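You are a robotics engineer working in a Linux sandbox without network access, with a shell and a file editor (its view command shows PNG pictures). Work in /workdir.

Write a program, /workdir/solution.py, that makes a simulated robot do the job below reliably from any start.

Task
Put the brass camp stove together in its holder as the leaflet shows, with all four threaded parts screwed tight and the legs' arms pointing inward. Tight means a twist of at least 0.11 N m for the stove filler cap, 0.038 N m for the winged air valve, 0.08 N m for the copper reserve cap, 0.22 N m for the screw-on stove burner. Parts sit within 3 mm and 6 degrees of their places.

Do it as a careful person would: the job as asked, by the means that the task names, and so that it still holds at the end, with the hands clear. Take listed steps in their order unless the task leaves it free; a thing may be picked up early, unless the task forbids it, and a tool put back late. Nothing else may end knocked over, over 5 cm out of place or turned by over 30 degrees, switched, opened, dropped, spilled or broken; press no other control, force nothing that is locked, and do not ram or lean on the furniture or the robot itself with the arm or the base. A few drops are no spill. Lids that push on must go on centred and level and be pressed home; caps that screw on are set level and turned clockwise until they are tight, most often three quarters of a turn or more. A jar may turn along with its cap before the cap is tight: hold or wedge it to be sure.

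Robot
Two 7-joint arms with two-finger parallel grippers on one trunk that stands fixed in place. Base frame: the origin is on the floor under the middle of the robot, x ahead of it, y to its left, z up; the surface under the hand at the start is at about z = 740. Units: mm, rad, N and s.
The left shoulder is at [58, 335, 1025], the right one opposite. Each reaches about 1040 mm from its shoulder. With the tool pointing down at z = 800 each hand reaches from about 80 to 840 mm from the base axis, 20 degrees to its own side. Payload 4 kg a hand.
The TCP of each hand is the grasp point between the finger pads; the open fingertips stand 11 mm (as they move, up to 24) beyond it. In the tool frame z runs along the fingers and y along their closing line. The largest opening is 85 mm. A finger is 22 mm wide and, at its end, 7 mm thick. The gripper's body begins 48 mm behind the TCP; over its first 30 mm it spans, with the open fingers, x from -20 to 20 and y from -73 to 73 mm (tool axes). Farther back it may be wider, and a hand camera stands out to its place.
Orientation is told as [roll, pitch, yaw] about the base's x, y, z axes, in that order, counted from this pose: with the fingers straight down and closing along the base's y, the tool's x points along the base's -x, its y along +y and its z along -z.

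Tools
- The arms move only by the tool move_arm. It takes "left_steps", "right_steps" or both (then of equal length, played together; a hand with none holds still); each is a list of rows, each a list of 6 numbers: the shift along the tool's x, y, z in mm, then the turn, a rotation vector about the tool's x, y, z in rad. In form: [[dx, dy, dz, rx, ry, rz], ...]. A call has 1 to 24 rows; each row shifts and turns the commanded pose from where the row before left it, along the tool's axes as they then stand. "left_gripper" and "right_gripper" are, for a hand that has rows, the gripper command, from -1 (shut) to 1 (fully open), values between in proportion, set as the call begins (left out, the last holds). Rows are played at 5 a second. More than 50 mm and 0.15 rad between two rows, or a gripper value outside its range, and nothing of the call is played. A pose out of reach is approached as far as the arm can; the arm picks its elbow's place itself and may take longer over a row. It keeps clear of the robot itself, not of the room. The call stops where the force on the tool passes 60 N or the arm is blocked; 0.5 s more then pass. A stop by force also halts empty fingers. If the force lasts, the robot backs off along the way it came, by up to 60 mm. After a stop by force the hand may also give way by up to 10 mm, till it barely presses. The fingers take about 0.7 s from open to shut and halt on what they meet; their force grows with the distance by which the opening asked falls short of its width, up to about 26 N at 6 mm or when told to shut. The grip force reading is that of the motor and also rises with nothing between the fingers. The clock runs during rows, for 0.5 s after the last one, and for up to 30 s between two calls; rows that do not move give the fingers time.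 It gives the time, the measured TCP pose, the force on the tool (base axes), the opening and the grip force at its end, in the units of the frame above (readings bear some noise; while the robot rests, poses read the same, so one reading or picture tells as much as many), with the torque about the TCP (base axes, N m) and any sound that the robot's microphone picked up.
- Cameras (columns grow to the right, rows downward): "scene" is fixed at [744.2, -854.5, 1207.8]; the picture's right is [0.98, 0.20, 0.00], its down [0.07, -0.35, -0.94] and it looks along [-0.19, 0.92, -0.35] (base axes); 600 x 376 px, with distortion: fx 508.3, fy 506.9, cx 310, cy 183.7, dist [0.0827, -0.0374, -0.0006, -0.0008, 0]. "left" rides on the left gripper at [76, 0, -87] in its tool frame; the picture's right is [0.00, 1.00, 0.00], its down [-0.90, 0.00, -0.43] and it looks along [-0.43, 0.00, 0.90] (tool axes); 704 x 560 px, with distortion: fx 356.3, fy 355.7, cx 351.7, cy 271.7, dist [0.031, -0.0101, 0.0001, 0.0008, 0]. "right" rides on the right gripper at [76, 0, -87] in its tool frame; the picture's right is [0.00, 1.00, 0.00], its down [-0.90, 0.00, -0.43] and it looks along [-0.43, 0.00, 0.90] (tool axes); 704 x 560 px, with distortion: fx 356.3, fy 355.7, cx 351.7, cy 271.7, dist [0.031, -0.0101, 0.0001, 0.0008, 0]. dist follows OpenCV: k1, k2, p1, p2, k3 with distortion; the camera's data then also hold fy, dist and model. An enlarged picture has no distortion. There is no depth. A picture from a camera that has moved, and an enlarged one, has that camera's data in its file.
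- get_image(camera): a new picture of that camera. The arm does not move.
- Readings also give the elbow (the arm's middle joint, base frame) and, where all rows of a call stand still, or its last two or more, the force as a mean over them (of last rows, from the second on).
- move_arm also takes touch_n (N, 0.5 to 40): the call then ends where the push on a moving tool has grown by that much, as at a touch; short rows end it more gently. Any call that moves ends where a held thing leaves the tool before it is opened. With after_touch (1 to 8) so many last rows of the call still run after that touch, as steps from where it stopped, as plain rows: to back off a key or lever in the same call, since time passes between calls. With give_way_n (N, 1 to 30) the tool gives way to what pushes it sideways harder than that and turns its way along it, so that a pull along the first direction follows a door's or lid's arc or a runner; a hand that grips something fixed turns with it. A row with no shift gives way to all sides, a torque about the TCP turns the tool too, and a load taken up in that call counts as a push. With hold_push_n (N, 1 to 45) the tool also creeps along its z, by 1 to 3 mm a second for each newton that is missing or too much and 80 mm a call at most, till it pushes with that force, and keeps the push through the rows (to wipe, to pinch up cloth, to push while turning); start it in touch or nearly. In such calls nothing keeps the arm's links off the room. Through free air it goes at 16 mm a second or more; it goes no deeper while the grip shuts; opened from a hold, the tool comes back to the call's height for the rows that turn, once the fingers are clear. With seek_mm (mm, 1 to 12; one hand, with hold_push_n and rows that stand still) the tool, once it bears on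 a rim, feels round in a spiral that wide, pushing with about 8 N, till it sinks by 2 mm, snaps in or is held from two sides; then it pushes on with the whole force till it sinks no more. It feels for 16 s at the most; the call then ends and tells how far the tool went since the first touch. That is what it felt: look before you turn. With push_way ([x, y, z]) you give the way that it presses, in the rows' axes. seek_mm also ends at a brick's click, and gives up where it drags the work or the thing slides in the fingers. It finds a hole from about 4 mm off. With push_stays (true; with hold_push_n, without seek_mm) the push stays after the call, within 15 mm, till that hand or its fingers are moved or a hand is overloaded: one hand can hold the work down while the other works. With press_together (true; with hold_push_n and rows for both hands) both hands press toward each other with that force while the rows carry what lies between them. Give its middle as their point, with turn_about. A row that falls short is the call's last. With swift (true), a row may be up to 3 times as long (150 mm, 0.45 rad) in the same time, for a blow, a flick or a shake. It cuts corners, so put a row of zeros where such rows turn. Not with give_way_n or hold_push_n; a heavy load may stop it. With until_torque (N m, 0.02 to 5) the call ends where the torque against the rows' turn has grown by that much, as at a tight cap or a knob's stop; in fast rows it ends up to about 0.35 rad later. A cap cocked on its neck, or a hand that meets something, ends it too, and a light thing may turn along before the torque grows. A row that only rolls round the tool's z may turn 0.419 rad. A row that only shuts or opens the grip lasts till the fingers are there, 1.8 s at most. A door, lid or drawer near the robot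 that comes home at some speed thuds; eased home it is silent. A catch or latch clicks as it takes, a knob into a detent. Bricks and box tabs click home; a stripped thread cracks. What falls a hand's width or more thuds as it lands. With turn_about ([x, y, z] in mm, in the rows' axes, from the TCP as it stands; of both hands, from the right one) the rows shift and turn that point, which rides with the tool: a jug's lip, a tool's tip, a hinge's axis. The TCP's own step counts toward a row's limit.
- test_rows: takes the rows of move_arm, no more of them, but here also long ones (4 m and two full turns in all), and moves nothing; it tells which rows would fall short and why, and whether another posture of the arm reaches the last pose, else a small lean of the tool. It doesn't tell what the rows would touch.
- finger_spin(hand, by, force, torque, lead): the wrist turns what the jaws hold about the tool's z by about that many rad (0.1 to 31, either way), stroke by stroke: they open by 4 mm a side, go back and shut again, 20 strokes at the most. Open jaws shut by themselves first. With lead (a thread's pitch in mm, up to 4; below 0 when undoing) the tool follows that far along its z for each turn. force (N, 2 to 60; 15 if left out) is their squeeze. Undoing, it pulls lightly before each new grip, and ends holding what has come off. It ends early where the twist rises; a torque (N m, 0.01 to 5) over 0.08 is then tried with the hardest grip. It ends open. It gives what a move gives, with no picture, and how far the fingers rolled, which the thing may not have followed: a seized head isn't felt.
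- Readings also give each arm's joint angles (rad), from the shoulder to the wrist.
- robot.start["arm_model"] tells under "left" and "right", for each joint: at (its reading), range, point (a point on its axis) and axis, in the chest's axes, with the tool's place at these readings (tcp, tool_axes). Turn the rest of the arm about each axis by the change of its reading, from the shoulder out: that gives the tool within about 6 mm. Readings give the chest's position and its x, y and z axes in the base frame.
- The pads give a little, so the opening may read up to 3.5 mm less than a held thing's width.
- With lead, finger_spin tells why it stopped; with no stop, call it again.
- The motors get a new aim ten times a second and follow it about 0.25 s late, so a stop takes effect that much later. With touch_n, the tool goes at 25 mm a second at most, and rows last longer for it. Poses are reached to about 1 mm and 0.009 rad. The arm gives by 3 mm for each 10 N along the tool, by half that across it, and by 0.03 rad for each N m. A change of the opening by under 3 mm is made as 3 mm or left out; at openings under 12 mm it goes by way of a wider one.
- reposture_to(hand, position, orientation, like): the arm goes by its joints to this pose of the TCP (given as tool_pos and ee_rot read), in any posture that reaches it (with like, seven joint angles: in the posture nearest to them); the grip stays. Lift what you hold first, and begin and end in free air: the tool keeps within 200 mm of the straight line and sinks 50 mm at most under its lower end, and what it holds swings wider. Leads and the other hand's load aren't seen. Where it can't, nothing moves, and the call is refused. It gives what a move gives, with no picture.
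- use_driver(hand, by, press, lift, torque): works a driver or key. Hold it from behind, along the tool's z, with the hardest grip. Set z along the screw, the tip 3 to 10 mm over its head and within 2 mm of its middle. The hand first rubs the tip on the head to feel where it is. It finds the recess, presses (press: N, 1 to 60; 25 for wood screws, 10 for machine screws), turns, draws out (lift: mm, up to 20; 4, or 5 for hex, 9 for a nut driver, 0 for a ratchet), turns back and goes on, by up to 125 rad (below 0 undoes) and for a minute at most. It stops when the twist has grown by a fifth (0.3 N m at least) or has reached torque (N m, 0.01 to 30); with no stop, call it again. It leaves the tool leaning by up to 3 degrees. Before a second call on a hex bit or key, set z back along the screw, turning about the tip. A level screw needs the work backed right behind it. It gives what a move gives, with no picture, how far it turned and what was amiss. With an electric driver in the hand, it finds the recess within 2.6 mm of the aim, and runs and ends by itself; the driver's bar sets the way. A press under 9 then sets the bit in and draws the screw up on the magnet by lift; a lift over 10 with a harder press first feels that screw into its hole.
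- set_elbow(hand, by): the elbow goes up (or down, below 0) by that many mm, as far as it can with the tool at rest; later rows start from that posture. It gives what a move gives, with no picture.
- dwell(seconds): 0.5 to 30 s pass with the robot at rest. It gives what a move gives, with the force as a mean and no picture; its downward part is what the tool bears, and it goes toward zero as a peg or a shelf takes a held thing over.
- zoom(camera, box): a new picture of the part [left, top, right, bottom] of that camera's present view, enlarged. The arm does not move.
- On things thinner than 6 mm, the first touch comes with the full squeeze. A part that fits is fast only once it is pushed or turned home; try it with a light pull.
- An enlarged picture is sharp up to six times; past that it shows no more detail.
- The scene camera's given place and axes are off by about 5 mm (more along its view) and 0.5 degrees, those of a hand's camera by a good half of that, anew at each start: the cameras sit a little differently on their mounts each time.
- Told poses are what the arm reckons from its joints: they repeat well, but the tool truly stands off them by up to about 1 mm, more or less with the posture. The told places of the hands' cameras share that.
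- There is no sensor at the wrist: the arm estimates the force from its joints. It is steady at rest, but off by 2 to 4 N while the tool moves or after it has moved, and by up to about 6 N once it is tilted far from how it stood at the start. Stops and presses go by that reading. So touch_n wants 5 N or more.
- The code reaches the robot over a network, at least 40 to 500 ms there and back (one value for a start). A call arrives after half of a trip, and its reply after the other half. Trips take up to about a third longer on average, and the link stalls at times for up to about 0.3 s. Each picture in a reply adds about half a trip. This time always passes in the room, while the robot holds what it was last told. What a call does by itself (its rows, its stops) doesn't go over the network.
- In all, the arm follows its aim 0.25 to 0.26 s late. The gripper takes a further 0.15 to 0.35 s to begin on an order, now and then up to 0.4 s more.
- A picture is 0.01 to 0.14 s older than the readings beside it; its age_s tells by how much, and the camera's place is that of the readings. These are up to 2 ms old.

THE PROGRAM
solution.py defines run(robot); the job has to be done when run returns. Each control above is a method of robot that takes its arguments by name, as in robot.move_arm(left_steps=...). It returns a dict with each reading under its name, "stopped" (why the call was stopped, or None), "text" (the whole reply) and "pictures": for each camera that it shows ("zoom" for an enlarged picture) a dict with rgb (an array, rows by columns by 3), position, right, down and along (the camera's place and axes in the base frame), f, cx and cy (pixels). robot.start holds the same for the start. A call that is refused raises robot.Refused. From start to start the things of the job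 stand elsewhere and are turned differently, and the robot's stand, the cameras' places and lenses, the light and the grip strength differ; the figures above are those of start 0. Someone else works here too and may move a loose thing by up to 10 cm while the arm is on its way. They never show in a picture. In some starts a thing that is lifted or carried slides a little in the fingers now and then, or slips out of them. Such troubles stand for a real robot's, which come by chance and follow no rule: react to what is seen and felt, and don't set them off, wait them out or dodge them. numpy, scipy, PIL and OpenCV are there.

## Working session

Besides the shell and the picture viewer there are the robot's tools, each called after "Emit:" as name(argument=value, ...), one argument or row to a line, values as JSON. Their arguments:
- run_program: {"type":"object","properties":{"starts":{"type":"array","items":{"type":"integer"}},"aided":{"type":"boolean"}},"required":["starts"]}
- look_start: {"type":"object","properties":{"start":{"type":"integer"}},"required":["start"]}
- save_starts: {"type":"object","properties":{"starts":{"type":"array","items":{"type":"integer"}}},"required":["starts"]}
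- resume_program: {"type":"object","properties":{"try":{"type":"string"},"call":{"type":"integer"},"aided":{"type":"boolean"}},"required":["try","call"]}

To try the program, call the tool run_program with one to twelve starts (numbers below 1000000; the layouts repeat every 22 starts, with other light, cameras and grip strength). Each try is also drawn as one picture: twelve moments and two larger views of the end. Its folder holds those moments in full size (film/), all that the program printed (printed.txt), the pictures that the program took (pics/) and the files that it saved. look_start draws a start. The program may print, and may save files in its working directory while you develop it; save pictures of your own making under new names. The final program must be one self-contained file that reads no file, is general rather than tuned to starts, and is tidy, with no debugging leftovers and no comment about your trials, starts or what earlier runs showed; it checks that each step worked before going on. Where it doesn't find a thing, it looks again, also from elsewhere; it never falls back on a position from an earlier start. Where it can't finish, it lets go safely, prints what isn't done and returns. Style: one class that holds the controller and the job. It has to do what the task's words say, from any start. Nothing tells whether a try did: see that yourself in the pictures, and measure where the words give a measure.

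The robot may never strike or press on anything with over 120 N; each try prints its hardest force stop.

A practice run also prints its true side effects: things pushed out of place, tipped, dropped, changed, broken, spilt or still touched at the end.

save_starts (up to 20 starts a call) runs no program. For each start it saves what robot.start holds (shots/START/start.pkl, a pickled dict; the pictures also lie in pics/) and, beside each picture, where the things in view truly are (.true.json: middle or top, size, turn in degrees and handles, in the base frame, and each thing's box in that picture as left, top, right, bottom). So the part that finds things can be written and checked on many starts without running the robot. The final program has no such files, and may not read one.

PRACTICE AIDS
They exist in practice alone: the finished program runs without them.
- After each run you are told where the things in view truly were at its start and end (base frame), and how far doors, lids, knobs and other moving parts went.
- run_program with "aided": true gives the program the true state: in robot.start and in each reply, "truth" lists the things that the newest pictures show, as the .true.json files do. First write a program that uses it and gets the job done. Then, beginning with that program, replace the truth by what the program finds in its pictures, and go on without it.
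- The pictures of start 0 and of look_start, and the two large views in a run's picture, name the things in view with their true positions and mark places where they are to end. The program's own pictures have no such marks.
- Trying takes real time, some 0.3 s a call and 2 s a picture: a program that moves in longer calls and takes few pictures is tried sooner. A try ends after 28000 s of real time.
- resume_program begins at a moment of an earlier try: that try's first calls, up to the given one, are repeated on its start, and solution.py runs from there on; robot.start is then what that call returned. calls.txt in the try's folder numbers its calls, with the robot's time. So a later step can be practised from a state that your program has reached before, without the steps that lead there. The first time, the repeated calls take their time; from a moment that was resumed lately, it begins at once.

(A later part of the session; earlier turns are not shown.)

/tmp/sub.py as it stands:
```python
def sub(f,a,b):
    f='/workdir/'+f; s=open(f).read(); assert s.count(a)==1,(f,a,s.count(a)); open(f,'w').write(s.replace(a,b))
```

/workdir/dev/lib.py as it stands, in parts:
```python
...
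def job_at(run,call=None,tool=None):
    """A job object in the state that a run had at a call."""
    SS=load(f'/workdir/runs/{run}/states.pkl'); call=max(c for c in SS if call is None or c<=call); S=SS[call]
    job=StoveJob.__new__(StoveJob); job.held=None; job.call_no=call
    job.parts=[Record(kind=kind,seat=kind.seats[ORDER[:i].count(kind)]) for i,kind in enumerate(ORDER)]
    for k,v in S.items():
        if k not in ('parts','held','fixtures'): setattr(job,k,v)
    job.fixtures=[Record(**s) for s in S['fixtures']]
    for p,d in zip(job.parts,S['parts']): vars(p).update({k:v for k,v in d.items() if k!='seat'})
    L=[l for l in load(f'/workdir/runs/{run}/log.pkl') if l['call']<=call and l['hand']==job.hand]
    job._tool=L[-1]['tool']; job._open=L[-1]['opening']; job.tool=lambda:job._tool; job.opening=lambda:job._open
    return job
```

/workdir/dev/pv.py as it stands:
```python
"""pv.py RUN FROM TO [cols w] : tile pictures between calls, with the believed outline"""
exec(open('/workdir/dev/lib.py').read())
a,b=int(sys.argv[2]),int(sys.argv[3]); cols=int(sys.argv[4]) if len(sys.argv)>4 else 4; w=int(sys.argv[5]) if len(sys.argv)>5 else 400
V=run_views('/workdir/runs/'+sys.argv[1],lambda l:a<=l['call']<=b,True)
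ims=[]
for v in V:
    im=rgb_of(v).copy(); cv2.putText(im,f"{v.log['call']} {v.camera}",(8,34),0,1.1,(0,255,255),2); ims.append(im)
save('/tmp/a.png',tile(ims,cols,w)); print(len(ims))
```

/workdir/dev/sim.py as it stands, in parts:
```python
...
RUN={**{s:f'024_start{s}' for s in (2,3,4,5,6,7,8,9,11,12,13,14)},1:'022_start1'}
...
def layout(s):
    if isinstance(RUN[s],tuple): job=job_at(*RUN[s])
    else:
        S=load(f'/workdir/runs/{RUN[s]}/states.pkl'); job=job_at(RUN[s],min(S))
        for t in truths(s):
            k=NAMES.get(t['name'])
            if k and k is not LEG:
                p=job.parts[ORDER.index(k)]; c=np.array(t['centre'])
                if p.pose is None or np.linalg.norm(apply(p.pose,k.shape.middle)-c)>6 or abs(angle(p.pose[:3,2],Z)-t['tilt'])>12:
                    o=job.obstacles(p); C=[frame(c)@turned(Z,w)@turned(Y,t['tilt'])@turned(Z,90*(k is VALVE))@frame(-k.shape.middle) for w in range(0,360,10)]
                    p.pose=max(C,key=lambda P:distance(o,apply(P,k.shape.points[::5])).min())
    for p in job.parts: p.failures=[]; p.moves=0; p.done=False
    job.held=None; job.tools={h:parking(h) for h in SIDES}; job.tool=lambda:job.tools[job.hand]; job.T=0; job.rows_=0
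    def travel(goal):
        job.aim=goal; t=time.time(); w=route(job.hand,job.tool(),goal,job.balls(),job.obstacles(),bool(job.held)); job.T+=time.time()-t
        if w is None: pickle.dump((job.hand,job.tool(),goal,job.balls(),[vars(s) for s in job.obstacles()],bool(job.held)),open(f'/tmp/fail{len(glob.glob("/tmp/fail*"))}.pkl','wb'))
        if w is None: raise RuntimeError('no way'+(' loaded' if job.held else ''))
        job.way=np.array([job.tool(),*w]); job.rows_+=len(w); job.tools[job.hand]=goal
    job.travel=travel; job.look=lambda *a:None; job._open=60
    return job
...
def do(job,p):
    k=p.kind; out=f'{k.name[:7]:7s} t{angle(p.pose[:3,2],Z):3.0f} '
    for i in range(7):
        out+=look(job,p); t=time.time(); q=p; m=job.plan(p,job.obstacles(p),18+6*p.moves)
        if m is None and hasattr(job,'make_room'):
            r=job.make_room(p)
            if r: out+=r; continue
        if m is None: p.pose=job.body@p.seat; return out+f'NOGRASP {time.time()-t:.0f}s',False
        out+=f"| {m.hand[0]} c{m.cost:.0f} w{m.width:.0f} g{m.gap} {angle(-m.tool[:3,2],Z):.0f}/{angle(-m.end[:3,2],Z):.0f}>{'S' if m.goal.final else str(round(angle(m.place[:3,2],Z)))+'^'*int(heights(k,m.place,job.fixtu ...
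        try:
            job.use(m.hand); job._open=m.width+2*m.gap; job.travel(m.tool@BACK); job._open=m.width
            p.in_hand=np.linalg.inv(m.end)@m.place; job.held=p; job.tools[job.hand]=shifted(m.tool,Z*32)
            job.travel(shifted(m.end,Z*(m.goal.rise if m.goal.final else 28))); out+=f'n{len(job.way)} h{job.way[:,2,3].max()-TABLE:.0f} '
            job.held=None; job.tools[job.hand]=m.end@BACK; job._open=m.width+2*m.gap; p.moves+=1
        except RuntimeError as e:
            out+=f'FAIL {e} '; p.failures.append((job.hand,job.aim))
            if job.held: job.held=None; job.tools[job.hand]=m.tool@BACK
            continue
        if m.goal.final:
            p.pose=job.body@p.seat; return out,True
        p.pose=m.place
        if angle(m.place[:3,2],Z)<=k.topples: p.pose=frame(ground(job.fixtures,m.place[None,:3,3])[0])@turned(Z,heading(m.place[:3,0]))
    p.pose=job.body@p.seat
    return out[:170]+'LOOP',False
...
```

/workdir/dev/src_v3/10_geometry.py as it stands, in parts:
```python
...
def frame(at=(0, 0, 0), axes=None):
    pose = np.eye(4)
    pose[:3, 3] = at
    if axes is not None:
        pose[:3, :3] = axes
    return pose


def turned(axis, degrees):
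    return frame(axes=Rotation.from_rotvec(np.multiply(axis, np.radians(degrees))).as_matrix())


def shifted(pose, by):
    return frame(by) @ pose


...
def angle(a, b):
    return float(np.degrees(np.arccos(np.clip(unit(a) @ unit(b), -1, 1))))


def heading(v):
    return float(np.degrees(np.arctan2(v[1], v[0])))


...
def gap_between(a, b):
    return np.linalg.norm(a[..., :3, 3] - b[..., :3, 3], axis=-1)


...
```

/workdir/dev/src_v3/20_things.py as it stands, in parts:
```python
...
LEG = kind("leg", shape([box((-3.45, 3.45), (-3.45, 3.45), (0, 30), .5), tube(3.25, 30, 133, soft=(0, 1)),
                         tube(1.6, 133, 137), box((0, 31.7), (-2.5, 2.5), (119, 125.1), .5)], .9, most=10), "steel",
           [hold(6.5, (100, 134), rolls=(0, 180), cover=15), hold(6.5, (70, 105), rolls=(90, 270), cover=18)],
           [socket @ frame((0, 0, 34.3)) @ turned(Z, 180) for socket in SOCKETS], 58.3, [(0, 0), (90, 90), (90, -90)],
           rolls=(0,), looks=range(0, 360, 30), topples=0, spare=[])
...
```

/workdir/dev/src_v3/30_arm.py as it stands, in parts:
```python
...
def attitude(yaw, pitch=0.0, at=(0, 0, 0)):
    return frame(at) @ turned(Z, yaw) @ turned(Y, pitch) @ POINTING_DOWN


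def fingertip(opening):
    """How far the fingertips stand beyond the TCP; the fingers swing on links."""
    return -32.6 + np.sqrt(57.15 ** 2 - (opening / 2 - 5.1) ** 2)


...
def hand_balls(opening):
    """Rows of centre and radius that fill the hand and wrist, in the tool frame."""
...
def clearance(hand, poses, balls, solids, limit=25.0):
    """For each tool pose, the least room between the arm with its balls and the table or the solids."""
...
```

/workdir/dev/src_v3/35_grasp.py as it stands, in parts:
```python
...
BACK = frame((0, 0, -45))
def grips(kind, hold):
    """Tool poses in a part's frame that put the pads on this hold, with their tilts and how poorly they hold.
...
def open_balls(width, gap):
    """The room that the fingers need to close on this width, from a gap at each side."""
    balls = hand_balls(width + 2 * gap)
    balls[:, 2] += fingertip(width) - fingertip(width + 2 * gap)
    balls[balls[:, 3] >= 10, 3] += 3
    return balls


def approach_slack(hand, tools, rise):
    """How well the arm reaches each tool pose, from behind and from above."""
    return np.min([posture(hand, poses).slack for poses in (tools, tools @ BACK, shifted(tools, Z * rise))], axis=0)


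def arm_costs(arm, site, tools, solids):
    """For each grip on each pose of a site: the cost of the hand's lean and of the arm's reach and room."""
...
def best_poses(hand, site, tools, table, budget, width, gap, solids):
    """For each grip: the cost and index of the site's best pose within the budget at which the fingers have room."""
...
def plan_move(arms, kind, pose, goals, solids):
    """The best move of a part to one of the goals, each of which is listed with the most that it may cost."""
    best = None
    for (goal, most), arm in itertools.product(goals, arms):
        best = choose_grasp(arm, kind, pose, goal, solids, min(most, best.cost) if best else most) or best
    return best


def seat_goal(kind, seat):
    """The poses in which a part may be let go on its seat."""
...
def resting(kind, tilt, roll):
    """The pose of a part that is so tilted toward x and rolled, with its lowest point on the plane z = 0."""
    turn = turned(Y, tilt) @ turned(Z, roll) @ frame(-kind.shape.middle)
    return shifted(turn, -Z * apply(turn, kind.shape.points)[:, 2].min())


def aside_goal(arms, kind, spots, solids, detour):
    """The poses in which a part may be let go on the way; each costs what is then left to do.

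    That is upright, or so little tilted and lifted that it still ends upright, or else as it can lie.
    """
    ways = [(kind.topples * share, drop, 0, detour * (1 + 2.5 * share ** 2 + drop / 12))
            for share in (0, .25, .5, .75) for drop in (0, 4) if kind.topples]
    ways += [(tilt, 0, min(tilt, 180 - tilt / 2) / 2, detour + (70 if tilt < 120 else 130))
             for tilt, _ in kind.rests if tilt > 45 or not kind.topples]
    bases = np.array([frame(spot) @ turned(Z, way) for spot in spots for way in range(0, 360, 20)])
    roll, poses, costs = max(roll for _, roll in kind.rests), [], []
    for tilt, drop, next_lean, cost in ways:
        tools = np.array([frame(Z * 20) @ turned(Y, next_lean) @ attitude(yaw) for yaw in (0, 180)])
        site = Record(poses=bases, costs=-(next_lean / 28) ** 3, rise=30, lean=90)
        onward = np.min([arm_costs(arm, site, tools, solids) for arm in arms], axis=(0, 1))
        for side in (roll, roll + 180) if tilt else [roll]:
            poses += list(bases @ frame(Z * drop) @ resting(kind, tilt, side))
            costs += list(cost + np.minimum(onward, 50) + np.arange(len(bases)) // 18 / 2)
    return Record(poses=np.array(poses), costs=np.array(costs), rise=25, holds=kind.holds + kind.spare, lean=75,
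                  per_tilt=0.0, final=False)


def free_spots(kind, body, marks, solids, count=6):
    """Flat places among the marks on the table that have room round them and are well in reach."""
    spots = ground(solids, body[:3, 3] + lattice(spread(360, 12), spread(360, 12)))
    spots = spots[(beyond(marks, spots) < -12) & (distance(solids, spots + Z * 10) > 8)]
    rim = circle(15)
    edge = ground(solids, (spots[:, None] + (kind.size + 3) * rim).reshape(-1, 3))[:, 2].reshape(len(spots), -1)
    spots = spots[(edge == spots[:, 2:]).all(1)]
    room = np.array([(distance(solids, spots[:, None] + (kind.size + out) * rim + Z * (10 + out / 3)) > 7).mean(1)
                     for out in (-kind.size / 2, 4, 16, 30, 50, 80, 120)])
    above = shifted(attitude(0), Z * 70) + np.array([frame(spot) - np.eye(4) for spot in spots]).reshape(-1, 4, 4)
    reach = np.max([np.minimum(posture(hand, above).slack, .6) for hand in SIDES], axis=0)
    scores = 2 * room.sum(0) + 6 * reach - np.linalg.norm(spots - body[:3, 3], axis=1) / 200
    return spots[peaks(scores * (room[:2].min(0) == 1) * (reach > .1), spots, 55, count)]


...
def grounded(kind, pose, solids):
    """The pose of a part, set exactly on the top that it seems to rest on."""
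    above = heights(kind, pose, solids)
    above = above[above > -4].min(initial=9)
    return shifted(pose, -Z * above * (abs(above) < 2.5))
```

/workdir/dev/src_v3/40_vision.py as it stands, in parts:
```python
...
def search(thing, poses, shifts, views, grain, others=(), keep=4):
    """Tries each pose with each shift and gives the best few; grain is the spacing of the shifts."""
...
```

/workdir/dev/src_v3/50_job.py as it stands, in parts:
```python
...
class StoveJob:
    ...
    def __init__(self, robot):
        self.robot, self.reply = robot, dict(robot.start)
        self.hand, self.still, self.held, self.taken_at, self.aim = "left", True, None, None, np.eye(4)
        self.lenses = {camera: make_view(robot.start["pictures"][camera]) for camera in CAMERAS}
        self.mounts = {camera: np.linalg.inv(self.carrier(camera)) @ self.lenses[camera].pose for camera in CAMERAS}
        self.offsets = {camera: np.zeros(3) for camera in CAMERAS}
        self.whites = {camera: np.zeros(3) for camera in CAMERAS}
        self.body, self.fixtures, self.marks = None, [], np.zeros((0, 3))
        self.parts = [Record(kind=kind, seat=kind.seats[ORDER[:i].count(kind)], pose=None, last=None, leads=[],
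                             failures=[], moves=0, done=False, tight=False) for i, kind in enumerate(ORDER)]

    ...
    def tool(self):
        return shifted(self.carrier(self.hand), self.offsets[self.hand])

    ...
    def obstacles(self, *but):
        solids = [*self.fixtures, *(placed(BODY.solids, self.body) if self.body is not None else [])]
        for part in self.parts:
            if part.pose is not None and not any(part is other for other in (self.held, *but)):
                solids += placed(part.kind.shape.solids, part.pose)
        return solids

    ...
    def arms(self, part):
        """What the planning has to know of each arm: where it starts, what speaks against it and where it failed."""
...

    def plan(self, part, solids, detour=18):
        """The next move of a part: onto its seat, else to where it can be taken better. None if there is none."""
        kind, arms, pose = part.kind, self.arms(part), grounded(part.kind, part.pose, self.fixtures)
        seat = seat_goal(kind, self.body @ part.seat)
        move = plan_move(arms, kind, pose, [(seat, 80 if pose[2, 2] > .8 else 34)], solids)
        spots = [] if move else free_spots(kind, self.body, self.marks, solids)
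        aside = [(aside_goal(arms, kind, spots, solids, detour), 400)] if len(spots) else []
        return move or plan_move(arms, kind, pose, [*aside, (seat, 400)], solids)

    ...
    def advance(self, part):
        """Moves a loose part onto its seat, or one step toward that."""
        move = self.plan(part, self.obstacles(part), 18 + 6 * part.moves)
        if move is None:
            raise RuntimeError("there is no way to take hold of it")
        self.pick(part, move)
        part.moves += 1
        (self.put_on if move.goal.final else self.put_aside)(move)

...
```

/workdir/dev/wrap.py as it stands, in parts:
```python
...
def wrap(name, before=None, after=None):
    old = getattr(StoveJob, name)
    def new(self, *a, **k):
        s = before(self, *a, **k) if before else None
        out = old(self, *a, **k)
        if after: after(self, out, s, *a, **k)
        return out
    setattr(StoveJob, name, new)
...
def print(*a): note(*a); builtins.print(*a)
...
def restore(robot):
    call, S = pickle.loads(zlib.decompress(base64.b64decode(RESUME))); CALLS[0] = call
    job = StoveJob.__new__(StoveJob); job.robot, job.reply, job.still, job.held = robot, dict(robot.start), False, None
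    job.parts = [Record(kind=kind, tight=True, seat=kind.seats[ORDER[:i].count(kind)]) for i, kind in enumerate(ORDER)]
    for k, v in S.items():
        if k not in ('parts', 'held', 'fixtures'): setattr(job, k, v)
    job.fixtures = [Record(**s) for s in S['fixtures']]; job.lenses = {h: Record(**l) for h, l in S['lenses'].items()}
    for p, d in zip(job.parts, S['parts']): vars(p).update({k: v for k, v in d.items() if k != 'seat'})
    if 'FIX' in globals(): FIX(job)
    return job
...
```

```bash
cd /workdir; cat > dev/tight.py <<'EOF'
import re,glob,sys
for f in sorted(glob.glob(f'/workdir/runs/{sys.argv[1]}*/log.txt')):
    out={}
    for l in open(f):
        m=re.search(r'== (.*) real',l)
        if m: part=m.group(1)[:4]
        m=re.search(r'borne (\S+) .*\] (\d+)',l)
        if m: out.setdefault(part,[]).append(f"{float(m.group(1))*100:.0f}"+(f"@{m.group(2)}" if part=='air ' else ''))
        m=re.search(r'tight\? (\w)',l)
        if m: out.setdefault(part,[]).append(m.group(1))
        if 'misfit' in l and part in out: out[part].append('|%s'%re.search(r'misfit \[(.*?)\]',l).group(1).split()[1])
    print(f.split('/')[-2][9:],'  '.join(k+':'+' '.join(v) for k,v in out.items()))
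EOF
python dev/tight.py 031; grep -c "seek_" runs/031_*/log.txt | sed 's/runs.031_start//; s/.log.txt//' | tr '\n' ' '; grep -h "review" runs/031_*/log.txt | sed 's/array//g' | cut -c12-200
```

```text
44 fill:12 27 T |-0.3  rese:19 T |0.2  air :-8@20 -8@20 40@11 T |-0.5  burn:66 T |-0.4
45 fill:17 T |-0.1  rese:29 T |-0.2  air :39@10 T |-0.4  burn:35 T |-0.1
46 fill:38 T |-0.5  rese:12 T |0.2  air :48@10 T |-0.8  burn:70 T |-0.8
47 fill:25 T |-0.  rese:2 10 13 T |0.4  air :28@23 T |-0.5  burn:18 14 27 T |-0.2
48 fill:20 T |0.  rese:27 T |0.4
49 fill:27 T |-0.2  rese:16 T |0.1  air :50@12 T |-0.5  burn:57 T |-0.5
50 fill:25 T |-0.1  rese:30 T |0.6  air :45@27 T |-0.1  burn:85 T |-0.1
52 fill:46 T |-0.8  rese:15 T |0.6  air :-13@20 50@13 T |-0.9  burn:58 T |0.3
53 fill:13 27 T |-0.  rese:18 T |0.2  air :1@20 30@25 T |-0.5  burn:24 29 T |-0.2
54 fill:43 T |-0.1  rese:11 T |0.3  air :46@8 T |-0.4  burn:56 T |0.1
56 fill:13 14 T |0.1  rese:14 T |0.3  air :40@25 T |-0.3  burn:31 T |-0.1
57 fill:19 T |-0.4  rese:22 T |0.7  air :45@11 T |-0.3  burn:46 T |-0.1
44:1 45:1 46:2 47:1 48:0 49:0 50:3 52:0 53:2 54:2 56:0 57:1 review [([ 0.5, -0.4,  0. ,  0. ]), ([ 1. , -0.1,  0.9,  0.3]), ([ 0.9, -0.2,  0.5,  0.9]), ([ 1. , -0.3,  1.1,  0.4]), ([ 0.5, -0.8,  0.6,  0.1])]
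review [([ 0.7, -0.7,  0.3,  0. ]), ([ 0.9, -0.7,  0.7,  0.2]), ([ 0.9, -0.1,  0.9,  0.3]), ([ 0.4, -1.4,  1.6,  1.4]), ([ 1.4, -0.8,  0.7,  0.3])]
review [([ 0.6, -0.8,  0.1,  0. ]), ([ 0.9, -0.8,  1. ,  0.1]), ([ 0.4, -0.4,  0.3,  1. ]), ([ 0.7, -0.9,  1. ,  0.2]), ([ 0.5, -1.4,  0.6,  0.1])]
review [([ 0. , -0.6,  0.1,  0. ]), ([ 0. , -0.3,  0.2,  0.6]), ([ 1. , -0.1,  1.2,  0.8]), ([ 1.1, -0.8,  0.8,  1.2]), ([ 0.7, -0.9,  0.6,  0.5])]
review [([ 0.6, -0.6,  0.3,  0. ]), ([ 1. , -0.4,  0.8,  0. ]), ([ 0.4, -0.1,  0.5,  0. ]), ([ 1.2, -0.8,  1.3,  0.1]), ([ 1.3, -0.8,  0.5,  0. ])]
review [([ 1.2, -0.3,  0.2,  0. ]), ([1.4, 0. , 0.8, 0.1]), ([1.3, 0.1, 1.3, 0.6]), ([ 1.1, -0.5,  0.3,  0.4]), ([ 1.2, -0.6,  0.7,  0.1])]
review [([ 0.6, -0.7,  0.1,  0. ]), ([0.6, 0. , 0.5, 0.2]), ([0.4, 0. , 0.6, 0.3]), ([ 1.4, -1.4,  0.9,  0.8]), ([ 0.7, -0.7,  0.9,  0.4])]
review [([ 1.3, -0.3,  0.1,  0. ]), ([0.4, 0. , 0.6, 1. ]), ([ 1.1, -0.1,  0.9,  0.6]), ([ 1. , -0.2,  1.1,  0.4]), ([ 1.9, -0.8,  0.6,  0.2])]
review [([ 1.6, -0.6,  0.4,  0. ]), ([ 0.9, -0.2,  0.9,  0.4]), ([ 0.5, -0.2,  1.3,  0.1]), ([ 1.1, -0.7,  0.8,  1.5]), ([ 0.6, -0.8,  0.6,  0.7])]
review [([0.6, 0. , 0.7, 0. ]), ([ 0.9, -0.5,  0.9,  0.9]), ([1.1, 0.1, 1.2, 0.4]), ([ 1.1, -0.3,  1.2,  2.2]), ([ 0.8, -0.5,  0.3,  0.2])]
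review [([ 1.4, -0.7,  0.1,  0. ]), ([1.2, 0.5, 1.2, 0.7]), ([1.6, 0. , 1.6, 0.1]), ([ 0.3, -1.8,  0.8,  0.2]), ([ 0.5, -0.5,  0.8,  0.4])]
```

```bash
cd /workdir; export OMP_NUM_THREADS=1 OPENBLAS_NUM_THREADS=1; cat > /tmp/p48.py <<'EOF'
exec(open('/workdir/dev/lib.py').read())
np.set_printoptions(precision=0)
for call in (309,362):
    job=job_at('031_start48',call); p=job.parts[2]; o=job.obstacles(p); k=p.kind
    pose=grounded(k,p.pose,job.fixtures); arms=job.arms(p)
    spots=free_spots(k,job.body,job.marks,o); print(call,pose[:3,3],heading(pose[:3,2]),spots.tolist())
    g=aside_goal(arms,k,spots,o,18)
    tilt=np.degrees(np.arccos(g.poses[:,2,2])).round()
    for t in np.unique(tilt):
        h=Record(**vars(g)); h.poses=g.poses[tilt==t]; h.costs=g.costs[tilt==t]; t0=time.time()
        m=plan_move(arms,k,pose,[(h,400)],o)
        print(t,h.costs.min().round(),m and (round(m.cost),m.hand,m.width,m.gap,m.place[:3,3],round(angle(-m.tool[:3,2],Z)),round(angle(-m.end[:3,2],Z))),round(time.time()-t0))
EOF
python /tmp/p48.py; python dev/pv.py 031_start48 336 345 2 500
```

```text
309 [593. -82. 751.] 69.07094378389048 [[539.7412300140045, 105.50199110561522, 751.9999999998836], [503.7412300140045, -38.498008894384775, 740.0], [563.7412300140045, -62.498008894384775, 740.0], [611.7412300140045, -110.49800889438478, 740.0], [479.7412300140045, 93.50199110561522, 751.9999999998836], [431.7412300140045, 141.50199110561522, 751.9999999998836]]
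0.0 19.0 None 7
7.0 22.0 None 0
8.0 22.0 None 1
15.0 30.0 None 1
22.0 45.0 None 0
23.0 44.0 None 1
114.0 93.0 (111, 'left', 12.8, 6, array([513., -35., 750.]), 0, 1) 2
180.0 151.0 (185, 'left', 12.8, 6, array([504., -38., 760.]), 15, 50) 4
3/tmp/p48.py:8: RuntimeWarning: invalid value encountered in arccos
  tilt=np.degrees(np.arccos(g.poses[:,2,2])).round()
Traceback (most recent call last):
  File "/tmp/p48.py", line 11, in <module>
    m=plan_move(arms,k,pose,[(h,400)],o)
  File "/workdir/src/35_grasp.py", line 116, in plan_move
    best = choose_grasp(arm, kind, pose, goal, solids, min(most, best.cost) if best else most) or best
           ~~~~~~~~~~~~^^^^^^^^^^^^^^^^^^^^^^^^^^^^^^^^^^^^^^^^^^^^^^^^^^^^^^^^^^^^^^^^^^^^^^^
  File "/workdir/src/35_grasp.py", line 90, in choose_grasp
    least = leave.min(1)[each.family] + 2.8
            ~~~~~~~~~^^^
ValueError: zero-size array to reduction operation minimum which has no identity
```

View /workdir/runs/031_start48/film.png

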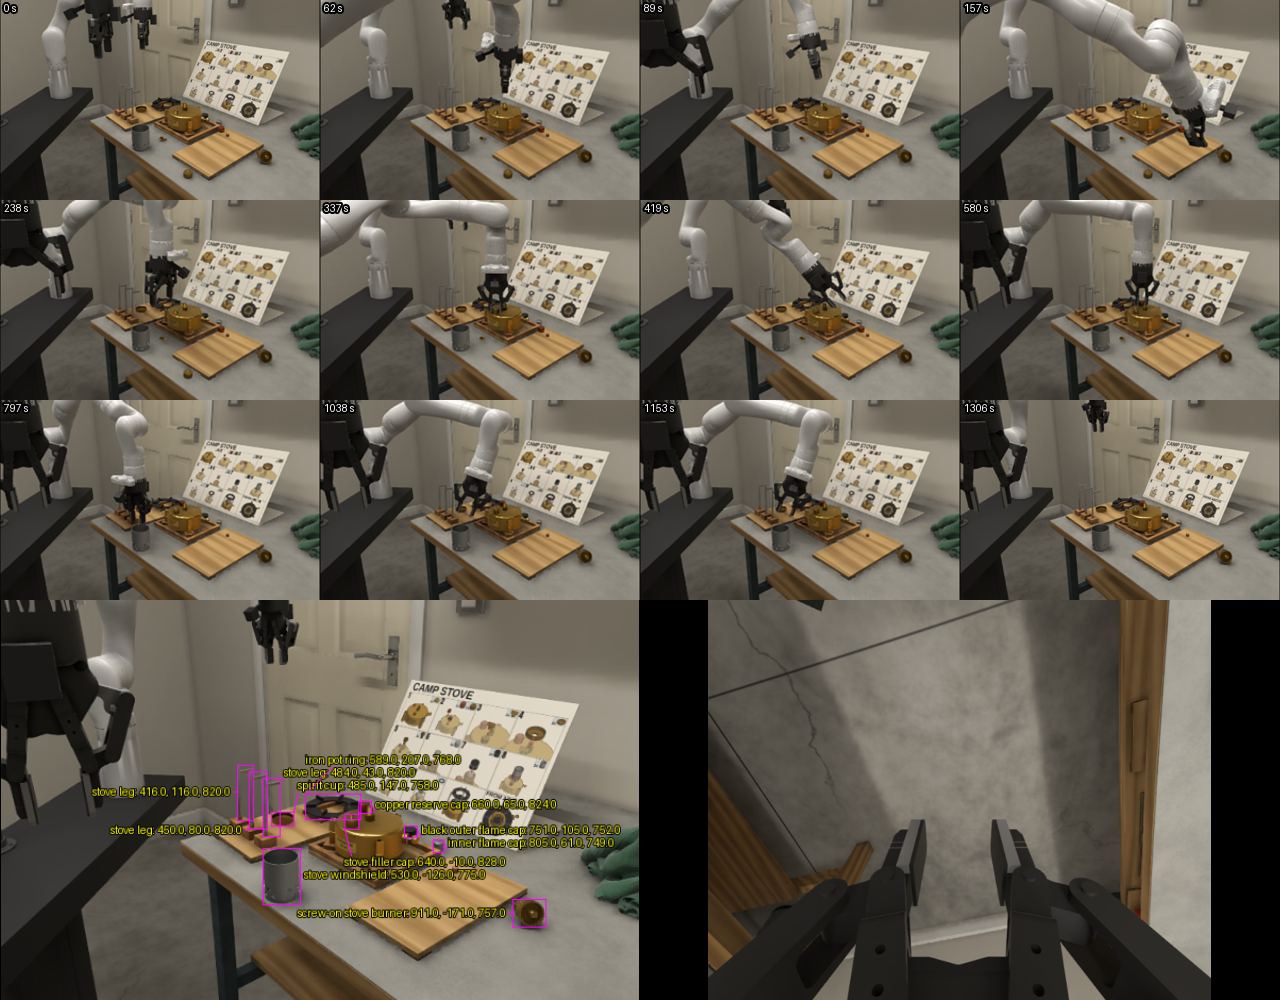

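```bash
cd /workdir; export OMP_NUM_THREADS=1 OPENBLAS_NUM_THREADS=1; cat > /tmp/p48.py <<'EOF'
exec(open('/workdir/dev/lib.py').read())
np.set_printoptions(precision=0)
for call in (309,362):
    job=job_at('031_start48',call); p=job.parts[2]; o=job.obstacles(p); k=p.kind
    pose=grounded(k,p.pose,job.fixtures); arms=job.arms(p)
    spots=free_spots(k,job.body,job.marks,o,18); print(call,pose[:3,3],heading(pose[:3,2]))
    for s in spots:
        g=aside_goal(arms,k,s[None],o,18); up=g.poses[:,2,2]>.8
        g.poses=g.poses[up]; g.costs=g.costs[up]; t0=time.time()
        m=plan_move(arms,k,pose,[(g,400)],o)
        print(s,m and (round(m.cost),m.hand,m.width,m.gap,round(angle(m.place[:3,2],Z)),round(angle(-m.tool[:3,2],Z)),round(angle(-m.end[:3,2],Z))),round(time.time()-t0))
EOF
python /tmp/p48.py
```

```text
309 [593. -82. 751.] 69.07094378389048
[540. 106. 752.] None 8
[504. -38. 740.] None 1
[564. -62. 740.] None 1
[ 612. -110.  740.] None 1
[480.  94. 752.] None 1
[432. 142. 752.] None 1
[ 672. -170.  752.] None 1
[ 720. -134.  752.] None 1
[ 708. -218.  752.] None 1
[708. 166. 740.] None 1
362 [499. -46. 750.] 60.06224293321528
[540. 106. 752.] None 4
[504. -38. 740.] None 4
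[564. -62. 740.] None 3
[ 612. -110.  740.] None 3
[480.  94. 752.] None 4
[432. 142. 752.] None 4
[ 672. -170.  752.] None 3
[ 720. -134.  752.] None 4
[ 708. -218.  752.] None 4
[708. 166. 740.] None 3
```

```bash
cd /workdir; export OMP_NUM_THREADS=1 OPENBLAS_NUM_THREADS=1; cat > /tmp/p48b.py <<'EOF'
exec(open('/workdir/dev/lib.py').read())
np.set_printoptions(precision=0)
job=job_at('031_start48',362); p=job.parts[2]; o=job.obstacles(p); k=p.kind
pose=grounded(k,p.pose,job.fixtures); arms=job.arms(p)
spots=free_spots(k,job.body,job.marks,o,18)
g=aside_goal(arms,k,spots,o,18); up=g.poses[:,2,2]>.8; g.poses=g.poses[up]; g.costs=g.costs[up]
for arm in arms:
  pick = Record(poses=np.array([pose @ turned(Z, roll) for roll in k.rolls]), costs=arm.extra, rise=30, lean=65)
  for hold in (k.holds+k.spare)[:2]:
    each = hold.grips = hold.grips or grips(k, hold)
    take, leave = (arm_costs(arm, site, each.leaders, o) for site in (pick, g))
    out=[]
    for f in range(len(each.leaders)):
        rows=np.flatnonzero(each.family==f); t=each.tilts[rows[0]]
        if t>110 or not np.isfinite(take[f].min()) or not np.isfinite(leave[f].min()): continue
        a,_=best_poses(arm.hand,pick,each.tools[rows],take[each.family[rows]],np.full(len(rows),400.),hold.width,3,o)
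        b,_=best_poses(arm.hand,g,each.tools[rows],leave[each.family[rows]],np.full(len(rows),400.),hold.width,3,o)
        out.append(f'{t:.0f}:{np.isfinite(a).sum()}/{np.isfinite(b).sum()}/{np.isfinite(a+b).sum()}')
    print(arm.hand,hold.width,' '.join(out))
EOF
python /tmp/p48b.py
```

```text
left 24.6 80:0/90/0 75:0/218/0 70:0/253/0 65:0/250/0 60:0/253/0 70:0/290/0 75:0/291/0 80:0/284/0 85:0/264/0 90:0/141/0 95:0/89/0
left 12.8 75:0/0/0 70:0/0/0 65:0/0/0 60:0/0/0 55:0/0/0 65:0/0/0 70:0/0/0 75:0/0/0 80:0/0/0 85:0/0/0 90:0/0/0
right 24.6 80:0/99/0 80:0/307/0 85:0/299/0 90:0/316/0 95:0/164/0
right 12.8 80:0/0/0 85:0/0/0 90:0/0/0
```

```bash
cd /workdir; export OMP_NUM_THREADS=1 OPENBLAS_NUM_THREADS=1; cat > /tmp/p48c.py <<'EOF'
exec(open('/workdir/dev/lib.py').read())
np.set_printoptions(precision=1)
job=job_at('031_start48',362); p=job.parts[2]; o=job.obstacles(p); k=p.kind
pose=grounded(k,p.pose,job.fixtures); print(pose)
hold=k.holds[0]; each=grips(k,hold)
for f in range(len(each.leaders)):
    rows=np.flatnonzero(each.family==f); t=each.tilts[rows[0]]
    if t not in (60,75,90): continue
    for roll in (0,180):
        P=pose@turned(Z,roll)@each.tools[rows]
        lean=angle(-P[0,:3,2],Z)
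        if lean>65: continue
        up=P[:,2]; lowest = up[..., 3] + up[..., 2] * fingertip(24.6) - 11 * abs(up[..., 0]) - 12.3 * abs(up[..., 1])
        P=P[lowest>740.7]; B=open_balls(24.6,3)
        if len(P): print(t,roll,round(lean),len(P),'slack',approach_slack('left',P,30).max().round(2),[clearance('left',Q,B,o,25).max().round(1) for Q in (P,P@BACK,shifted(P,Z*30),shifted(P,Z*4))])
EOF
python /tmp/p48c.py
```

```text
[[ -0.9   0.2   0.5 499.2]
 [  0.5   0.3   0.8 -46.1]
 [  0.    0.9  -0.4 750.2]
 [  0.    0.    0.    1. ]]
90.0 180 24 6 slack 0.64 [np.float64(-10.5), np.float64(-10.3), np.float64(-10.9), np.float64(-10.5)]
75.0 180 39 2 slack 0.74 [np.float64(-10.3), np.float64(-6.9), np.float64(-9.4), np.float64(-10.3)]
60.0 180 54 1 slack 0.64 [np.float64(-7.1), np.float64(-6.2), np.float64(-1.4), np.float64(-6.4)]
60.0 0 54 1 slack 0.76 [np.float64(-21.9), np.float64(-6.2), np.float64(-1.4), np.float64(-17.9)]
75.0 0 39 2 slack 0.74 [np.float64(-10.3), np.float64(-6.9), np.float64(-9.4), np.float64(-10.3)]
90.0 0 24 6 slack 0.64 [np.float64(-10.5), np.float64(-10.3), np.float64(-10.9), np.float64(-10.5)]
```

```bash
cd /workdir; export OMP_NUM_THREADS=1 OPENBLAS_NUM_THREADS=1; python - <<'EOF'
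exec(open('/tmp/sub.py').read())
f='src/35_grasp.py'
sub(f,'''def aside_goal(arms, kind, spots, solids, detour):
    """The poses in which a part may be let go on the way; each costs what is then left to do.

    That is upright, or so little tilted and lifted that it still ends upright, or else as it can lie.
    """
    ways = [(kind.topples * share, drop, 0, detour * (1 + 2.5 * share ** 2 + drop / 12))
            for share in (0, .25, .5, .75) for drop in (0, 4) if kind.topples]
    ways += [(tilt, 0, min(tilt, 180 - tilt / 2) / 2, detour + (70 if tilt < 120 else 130))
             for tilt, _ in kind.rests if tilt > 45 or not kind.topples]
    bases = np.array([frame(spot) @ turned(Z, way) for spot in spots for way in range(0, 360, 20)])
    roll, poses, costs = max(roll for _, roll in kind.rests), [], []
    for tilt, drop, next_lean, cost in ways:
        tools = np.array([frame(Z * 20) @ turned(Y, next_lean) @ attitude(yaw) for yaw in (0, 180)])
        site = Record(poses=bases, costs=-(next_lean / 28) ** 3, rise=30, lean=90)
        onward = np.min([arm_costs(arm, site, tools, solids) for arm in arms], axis=(0, 1))
        for side in (roll, roll + 180) if tilt else [roll]:
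            poses += list(bases @ frame(Z * drop) @ resting(kind, tilt, side))
            costs += list(cost + np.minimum(onward, 50) + np.arange(len(bases)) // 18 / 2)
    return Record(poses=np.array(poses), costs=np.array(costs), rise=25, holds=kind.holds + kind.spare, lean=75,
                  per_tilt=0.0, final=False)
''','''def onward_costs(arms, kind, bases, lean, solids):
    """How hard it is to come at each base again, with the hand leaning so far toward the base's x."""
    tools = np.array([frame(Z * 20) @ turned(Y, lean) @ attitude(yaw) for yaw in (0, 180)])
    site = Record(poses=bases, costs=-(lean / 28) ** 3, rise=30, lean=90)
    balls = open_balls(kind.holds[0].width, 6)
    links = balls[balls[:, 3] == 13]
    room = np.min([clearance(arms[0].hand, bases @ tools[0] @ frame(-Z * back), links, solids, 15) for back in (0, 25, 50)], 0)
    costs = np.min([arm_costs(arm, site, tools, solids) for arm in arms], axis=(0, 1))
    return np.minimum(costs + (15 - room) ** 2 / 8, 50)


def aside_goal(arms, kind, spots, solids, earlier):
    """The poses in which a part may be let go on the way; each costs what is then left to do.

    That is upright, or so little tilted and lifted that it still ends upright, or else as it can lie.
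    Poses like the earlier ones of the part lead nowhere, and each detour costs more than the last.
    """
    detour = 12 + 6 * len(earlier)
    ways = [(kind.topples * share, drop, 0, detour * (1 + 2.5 * share ** 2 + drop / 12))
            for share in (0, .25, .5, .75) for drop in (0, 4) if kind.topples]
    ways += [(tilt, 0, min(tilt, 180 - tilt / 2) / 2, 3 * detour + (34 if tilt < 120 else 94))
             for tilt in {tilt for tilt, _ in kind.rests if tilt > 45 or not kind.topples}]
    bases = np.array([frame(spot) @ turned(Z, way) for spot in spots for way in range(0, 360, 20)])
    onward = {lean: onward_costs(arms, kind, bases, lean, solids) for lean in {way[2] for way in ways}}
    roll, poses, costs = max(roll for _, roll in kind.rests), [], []
    for tilt, drop, lean, cost in ways:
        for side in (roll, roll + 180) if tilt else [roll]:
            poses += list(bases @ frame(Z * drop) @ resting(kind, tilt, side))
            costs += list(cost + onward[lean] + np.arange(len(bases)) // 18 / 2)
    poses = np.array(poses)
    for pose in earlier:
        costs += 80 * np.exp(-(gap_between(poses, pose) / 60) ** 2 - 2 * ((poses - pose)[:, :3, 2] ** 2).sum(1))
    return Record(poses=poses, costs=costs, rise=25, holds=kind.holds + kind.spare, lean=75, per_tilt=0.0, final=False)
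''')
sub(f,'''    above = shifted(attitude(0), Z * 70) + np.array([frame(spot) - np.eye(4) for spot in spots]).reshape(-1, 4, 4)
''','''    above = np.array([frame(spot + Z * 70) for spot in spots]).reshape(-1, 4, 4) @ attitude(180)
''')
f='src/50_job.py'
sub(f,'failures=[], moves=0, done=False','failures=[], lain=[], done=False')
sub(f,'''    def plan(self, part, solids, detour=18):
        """The next move of a part: onto its seat, else to where it can be taken better. None if there is none."""
        kind, arms, pose = part.kind, self.arms(part), grounded(part.kind, part.pose, self.fixtures)
        seat = seat_goal(kind, self.body @ part.seat)
        move = plan_move(arms, kind, pose, [(seat, 80 if pose[2, 2] > .8 else 34)], solids)
        spots = [] if move else free_spots(kind, self.body, self.marks, solids)
        aside = [(aside_goal(arms, kind, spots, solids, detour), 400)] if len(spots) else []
''','''    def plan(self, part):
        """The next move of a part: onto its seat, else to where it can be taken better. None if there is none."""
        kind, arms, solids = part.kind, self.arms(part), self.obstacles(part)
        pose, seat = grounded(kind, part.pose, self.fixtures), seat_goal(kind, self.body @ part.seat)
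        move = plan_move(arms, kind, pose, [(seat, 400 if kind is LEG else 80 if pose[2, 2] > .8 else 34)], solids)
        spots = [] if move else free_spots(kind, self.body, self.marks, solids)
        aside = [(aside_goal(arms, kind, spots, solids, [*part.lain, pose]), 400)] if len(spots) else []
''')
sub(f,'''        move = self.plan(part, self.obstacles(part), 18 + 6 * part.moves)
        if move is None:
            raise RuntimeError("there is no way to take hold of it")
        self.pick(part, move)
        part.moves += 1
''','''        move = self.plan(part)
        if move is None:
            raise RuntimeError("there is no way to take hold of it")
        self.pick(part, move)
        part.lain.append(part.pose)
''')
sub('dev/sim.py','p.failures=[]; p.moves=0;','p.failures=[]; p.lain=[];')
sub('dev/sim.py','m=job.plan(p,job.obstacles(p),18+6*p.moves)','m=job.plan(p)')
sub('dev/sim.py','p.moves+=1','p.lain.append(p.pose)')
sub('dev/wrap.py','Record(kind=kind, tight=True,','Record(kind=kind, tight=True, lain=[],')
sub('dev/lib.py','Record(kind=kind,seat=','Record(kind=kind,lain=[],seat=')
EOF
tail -8 dev/sim.py; cat > /tmp/p48d.py <<'EOF'
exec(open('/workdir/dev/sim.py').read().split("if __name__")[0])
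for call in (309,362):
    RUN[4]=('031_start48',call); job=layout(4); p=job.parts[2]
    print(free_spots(p.kind,job.body,job.marks,job.obstacles(p)).round().tolist()); print(do(job,p))
EOF
python /tmp/p48d.py
```

```text
if __name__=='__main__':
  for a in sys.argv[1:]:
    s,*seed=map(int,a.split(':')); job=layout(s); t=time.time(); rng=np.random.default_rng([s,*seed])
    for p in job.parts:
        if seed: scatter(job,p,rng)
        out,ok=do(job,p)
        if not ok or 'FAIL' in out or 'LOOKS' in out or (not seed and (out.count('|')>1 or ' g3' in out)): print(a,out,flush=True)
    print(a,f'total {time.time()-t:.0f}s routes {job.T:.0f}s rows {job.rows_}',flush=True)
[[684.0, -194.0, 752.0], [540.0, 106.0, 752.0], [612.0, -134.0, 740.0], [504.0, -38.0, 740.0], [564.0, -62.0, 740.0], [708.0, -134.0, 752.0]]
('air val t115 | r c121 w25 g6 0/1>114 13s n23 h77 | r c77 w25 g6 59/48>8^ 9s n25 h90 | r c14 w25 g6 0/0>S 0s n12 h150 ', True)
[[684.0, -194.0, 752.0], [540.0, 106.0, 752.0], [612.0, -134.0, 740.0], [504.0, -38.0, 740.0], [564.0, -62.0, 740.0], [708.0, -134.0, 752.0]]
('air val t114 | r c120 w25 g6 1/1>114 11s n28 h135 | r c77 w25 g6 59/48>8^ 9s n25 h90 | r c14 w25 g6 0/0>S 0s n12 h150 ', True)
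```

```bash
cd /workdir; export OMP_NUM_THREADS=1 OPENBLAS_NUM_THREADS=1; python - <<'EOF'
exec(open('/tmp/sub.py').read())
f='src/35_grasp.py'
sub(f,'''    balls = open_balls(kind.holds[0].width, 6)
    links = balls[balls[:, 3] == 13]
    room = np.min([clearance(arms[0].hand, bases @ tools[0] @ frame(-Z * back), links, solids, 15) for back in (0, 25, 50)], 0)
    costs = np.min([arm_costs(arm, site, tools, solids) for arm in arms], axis=(0, 1))
    return np.minimum(costs + (15 - room) ** 2 / 8, 50)
''','''    balls, costs = hand_balls(kind.holds[0].width + 12), np.full(len(bases), 50.0)
    links = np.vstack([balls[balls[:, 3] == 10] - (0, 0, back, 0) for back in (0, 25, 50)])
    for arm in arms:
        room = clearance(arm.hand, bases @ tools[0], links, solids, 18)
        costs = np.minimum(costs, arm_costs(arm, site, tools, solids).min(0) + (18 - room) ** 2 / 8)
    return costs
''')
EOF
python /tmp/p48d.py | tail -1; python - <<'EOF'
exec(open('/workdir/dev/sim.py').read().split("if __name__")[0]); print(sorted(RUN))
EOF
nohup python dev/sim.py 0 1 2 3 4 5 6 7 8 9 13:1 15:1 16:1 18:1 2:1 > /tmp/simA.txt 2>&1 &
nohup python dev/sim.py 10 11 12 13 14 15 16 17 18 19 0:2 3:2 4:2 6:2 9:2 > /tmp/simB.txt 2>&1 &
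sleep 5; echo
```

```text
('air val t114 | r c119 w25 g6 1/1>114 11s n28 h135 | r c77 w25 g6 59/48>8^ 9s n25 h90 | r c14 w25 g6 0/0>S 0s n12 h150 ', True)
[0, 1, 2, 3, 4, 5, 6, 7, 8, 9, 10, 11, 12, 13, 14, 15, 16, 17, 18, 19]
```

```bash
cd /workdir; grep -B3 -A2 "seek_" runs/031_*/log.txt | grep -E "seek_" | sed 's/runs.031_start//; s/.log.txt//' | cut -c1-200; for r in runs/031_*; do awk -v r=$r '/== /{p=$4" "$5} /seek_/{printf "%s:%s  ", substr(r,15), p}' $r/log.txt; done; echo; awk '/== pot ring/{n++} n>=2' runs/031_start50/log.txt | cut -c1-170 | head -50
```

```text
44: 143   336    hold_=8 seek_=3 [570.3 -10.2 843.5] F [-1.5  2.7 -0.5] Mz 0.17 gap 25.2 r3 it sank and bears again,  since the first touch: [0.8, 0.3, -6.2]
45: 147   302    hold_=8 seek_=3 [531.7  25.7 842.7] F [-1.4  1.7  1.9] Mz 0.26 gap 25.2 r3 it sank and bears again, since the first touch: [-0.2, 0.9, -6.2]
46: 154   353    hold_=8 seek_=3 [566.3 -84.9 843.7] F [ 1.7  1.6 -0.5] Mz 0.06 gap 25.3 r3 it sank and bears again, ince the first touch: [-3.5, -2.7, -4.5]
46: 540  1026    hold_=8 seek_=3 [601.4 -47.9 889.4] F [-2.4 -8.7  6.4] Mz 0.13 gap 37.6  t since the first touch: [0.3, 2.4, 0.7]
47: 163   342    hold_=8 seek_=3 [529.8  23.5 843.8] F [2.8 0.5 1.6] Mz -0.01 gap 25.1 r3 it sank and bears again, ince the first touch: [-3.4, -2.3, -4.8]
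50: 156   381    hold_=8 seek_=3 [568.2  61.9 843.5] F [ 1.2 -1.8  7.7] Mz 0.15 gap 25.2  since the first touch: [-1.6, 1.7, -1.1]
50: 412   877    hold_=8 seek_=3 [565.6  55.8 866.6] F [2.4 3.5 1.2] Mz -0.03 gap 24.7 r3 it sank and bears again, ince the first touch: [-3.1, -4.1, -0.4]
50: 781  1537    hold_=8 seek_=3 [600.3  91.6 875. ] F [ 4.1 -1.6  8.1] Mz -0.02 gap 58.0  since the first touch: [-1.8, 0.5, -0.6]
53: 369   745    hold_=8 seek_=3 [638.7  61.4 864.6] F [ 1.5 -0.1 -0.9] Mz 0.15 gap 24.7 r3 it sank and bears again, since the first touch: [-1.2, 0.0, -5.6]
53: 732  1387    hold_=8 seek_=3 [661.9  91.5 901.4] F [ 1.3 -4.9  6.6] Mz -0.01 gap 29.5  since the first touch: [-2.9, 1.1, -0.5]
54: 354   707    hold_=8 seek_=3 [531.8  22.5 866.8] F [ 2.6  0.9 -0.9] Mz 0.14 gap 24.7 r3 it sank and bears again, ince the first touch: [-1.5, -2.3, -4.5]
54: 669  1276    hold_=8 seek_=3 [563.4  58.2 900.9] F [-0.3 -4.4  9.4] Mz -0.05 gap 28.9  since the first touch: [-1.2, 0.8, -0.1]
57: 360   692    hold_=8 seek_=3 [531.8  25.1 865.7] F [ 2.6  2.4 -0.1] Mz -0.08 gap 24.7 r3 it sank and bears again, ince the first touch: [-1.5, -1.7, -4.1]
44:filler cap  45:filler cap  46:filler cap  46:burner real  47:filler cap  50:filler cap  50:air valve  50:windshield real  53:air valve  53:outer flame  54:air valve  54:outer flame  57:air valve  
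 906  1728 == pot ring real 2347
 912  1738  found l [501.5 271.  762.5] tilt 0.2 moved 1 [2, 0.61, 0.66, 0.82]
 912  1738  plan l seat 0 cost 13 w 28 gap 6 lean 0/0 tip [-0.  49.3 -4. ] 11s
 921  1761  reach: part moved [ 0.1  0.5 -0.3] err [ 0.1 -0.9  0.2]
 923  1764  picked 28.1
Setback with the pot ring: it slipped in the fingers.
 924  1766  RECOVER 0.0 35.6
 926  1769 == pot ring real 2382
hunt pot ring [([508, 249, 769], 0.39), ([536, 258, 770], 0.03)]
 941  1792  found l [507.7 248.5 762.4] tilt 0.3 moved 0 [2, 0.71, 0.77, 0.88]
 941  1792  plan l seat 0 cost 19 w 28 gap 6 lean 0/0 tip [-0.  49.3 -1. ] 0s
 950  1805  reach: part moved [-0.1 -0.4 -0.1] err [-0.4  0.2 -0.3]
 952  1809  picked 27.6
 956  1814  held [-0.6  0.3  0.5] [ 0.4 -0.3  0.6] 0.72 663
 956  1814  body [-0.2  0.3 -0. ] -0.1 0.62 465
 959  1821    touch=5 [588.9 139.9 931.6] F [ 0.4  1.8 -0.2] Mz 0.04 gap 27.6 r10 the force on the tool ch
 959  1821  let go at [  0.5   0.4 159.1]
 961  1824 == pot ring real 2426
 968  1831  body [-0.1  0.  -0. ] 0.0 0.60 786
 968  1831  found l [602.   92.4 907.6] tilt 0.6 misfit [ 1.2 -0.8  0.6  0.1] [2, 0.73, 0.8, 0.91]
 975  1839  body [ 0.1 -0.1 -0. ] 0.1 0.63 819
 975  1839 review [array([ 1.2, -0.3,  0.2,  0. ]), array([1.4, 0. , 0.8, 0.1]), array([1.3, 0.1, 1.3, 0.6]), array([ 1.1, -0.5,  0.3,  0.4]), array([ 1.2, -0.6,  0.7,  0
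 975  1839  RECOVER 40.0 0.0
The stove is put together.
calls 976 real 2440 sim 1843.1
```

```bash
cd /workdir; grep -c -i "crack" runs/031_*/log.txt runs/025_*/log.txt | grep -v ":0"; for r in 024_start12 024_start2 025_start25 025_start26; do echo $r; grep -B4 -A5 "slipped" runs/$r/log.txt | grep -v "^hunt\|reach" | cut -c1-150; done
```

```text
024_start12
 533   987  found r [ 566.8 -140.7  748.2] tilt 71.6 moved 2 [2, 0.49, 0.54, 0.8]
 533   987  plan r [457.1 -63.  740. ] cost 36 w 38 gap 6 lean 32/40 tip [-5.1 -0.  32.6] 4s
 544  1010  picked 38.1
Setback with the burner: it slipped in the fingers.
 545  1013  RECOVER 0.0 25.9
 547  1016 == burner real 1713
 562  1038  found r [416.9 -42.9 789.4] tilt 151.8 moved 1 [2, 0.6, 0.68, 0.82]
Setback with the burner: there is no way to take hold of it.
024_start2
 157   280  found r [ 629.6 -348.5  739.1] tilt 1.2 moved 3 [2, 0.7, 0.76, 0.66]
 157   280  plan r seat cost 14 w 23 gap 6 lean 1/0 tip [-0.   0.   1.8] 1s
 167   293  picked 22.9
Setback with the reserve cap: it slipped in the fingers.
 168   295  RECOVER 0.0 30.0
 169   296    right=-0.7186400937866354 [ 619.  -261.8  920.3] F [-0.8 -0.3  1. ] Mz -0.09 gap 11.9  heard: thud, thud, thud
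 170   297 == reserve cap real 941
 178   311 UNWIND None [3.061, -1.056, 1.628, 1.714, 1.405, 1.915, -0.906]
025_start25
 636  1149 == burner real 1864
 642  1156  found l [396.4 -29.  740.7] tilt 0.3 moved 1 [2, 0.7, 0.78, 0.84]
 642  1156  plan l seat 0 cost 16 w 38 gap 6 lean 0/0 tip [ 0.  -0.  28.8] 0s
Setback with the burner: it slipped in the fingers.
 652  1170  RECOVER 0.0 16.8
 654  1172 == burner real 1885
 670  1198  found l [395.4 -31.9 740.4] tilt 0.1 moved 0 [2, 0.7, 0.76, 0.8]
 670  1198  plan l seat 0 cost 20 w 38 gap 6 lean 0/0 tip [-0.   0.  28.8] 0s
 681  1212  picked 38.1
Setback with the burner: it slipped in the fingers.
 682  1214  RECOVER 0.0 16.6
 684  1217 == burner real 1926
 699  1239  found l [392.6  -1.2 749.2] tilt 71.2 moved 0 [2, 0.65, 0.7, 0.78]
 699  1239  plan r [529.3 -75.5 740. ] 0 cost 65 w 38 gap 6 lean 16/55 tip [-5.7 -0.  34.7] 7s
025_start26
 400   701  found l [498.2 -47.9 750.5] tilt 113.9 moved 1 [2, 0.72, 0.78, 0.8]
 400   701  plan l [498.7 -46.8 750.3] 114 cost 128 w 25 gap 6 lean 1/1 tip [ 0.   1.5 19.5] 8s
 409   720    touch=5 [507.2 -33.2 763.2] F [-0.8  0.1  1.1] Mz 0.06 gap 36.8 r8 the force on the tool ch
Setback with the air valve: it slipped in the fingers.
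 412   724  RECOVER 0.0 32.2
 414   726 == air valve real 1341
 429   744  found l [513.2 -22.3 751. ] tilt 114.4 moved 0 [2, 0.68, 0.75, 0.86]
 429   744  plan r [ 673.  -161.5  762.3] 114 cost 136 w 25 gap 6 lean 4/4 tip [ 0.   1.9 16.2] 13s
```

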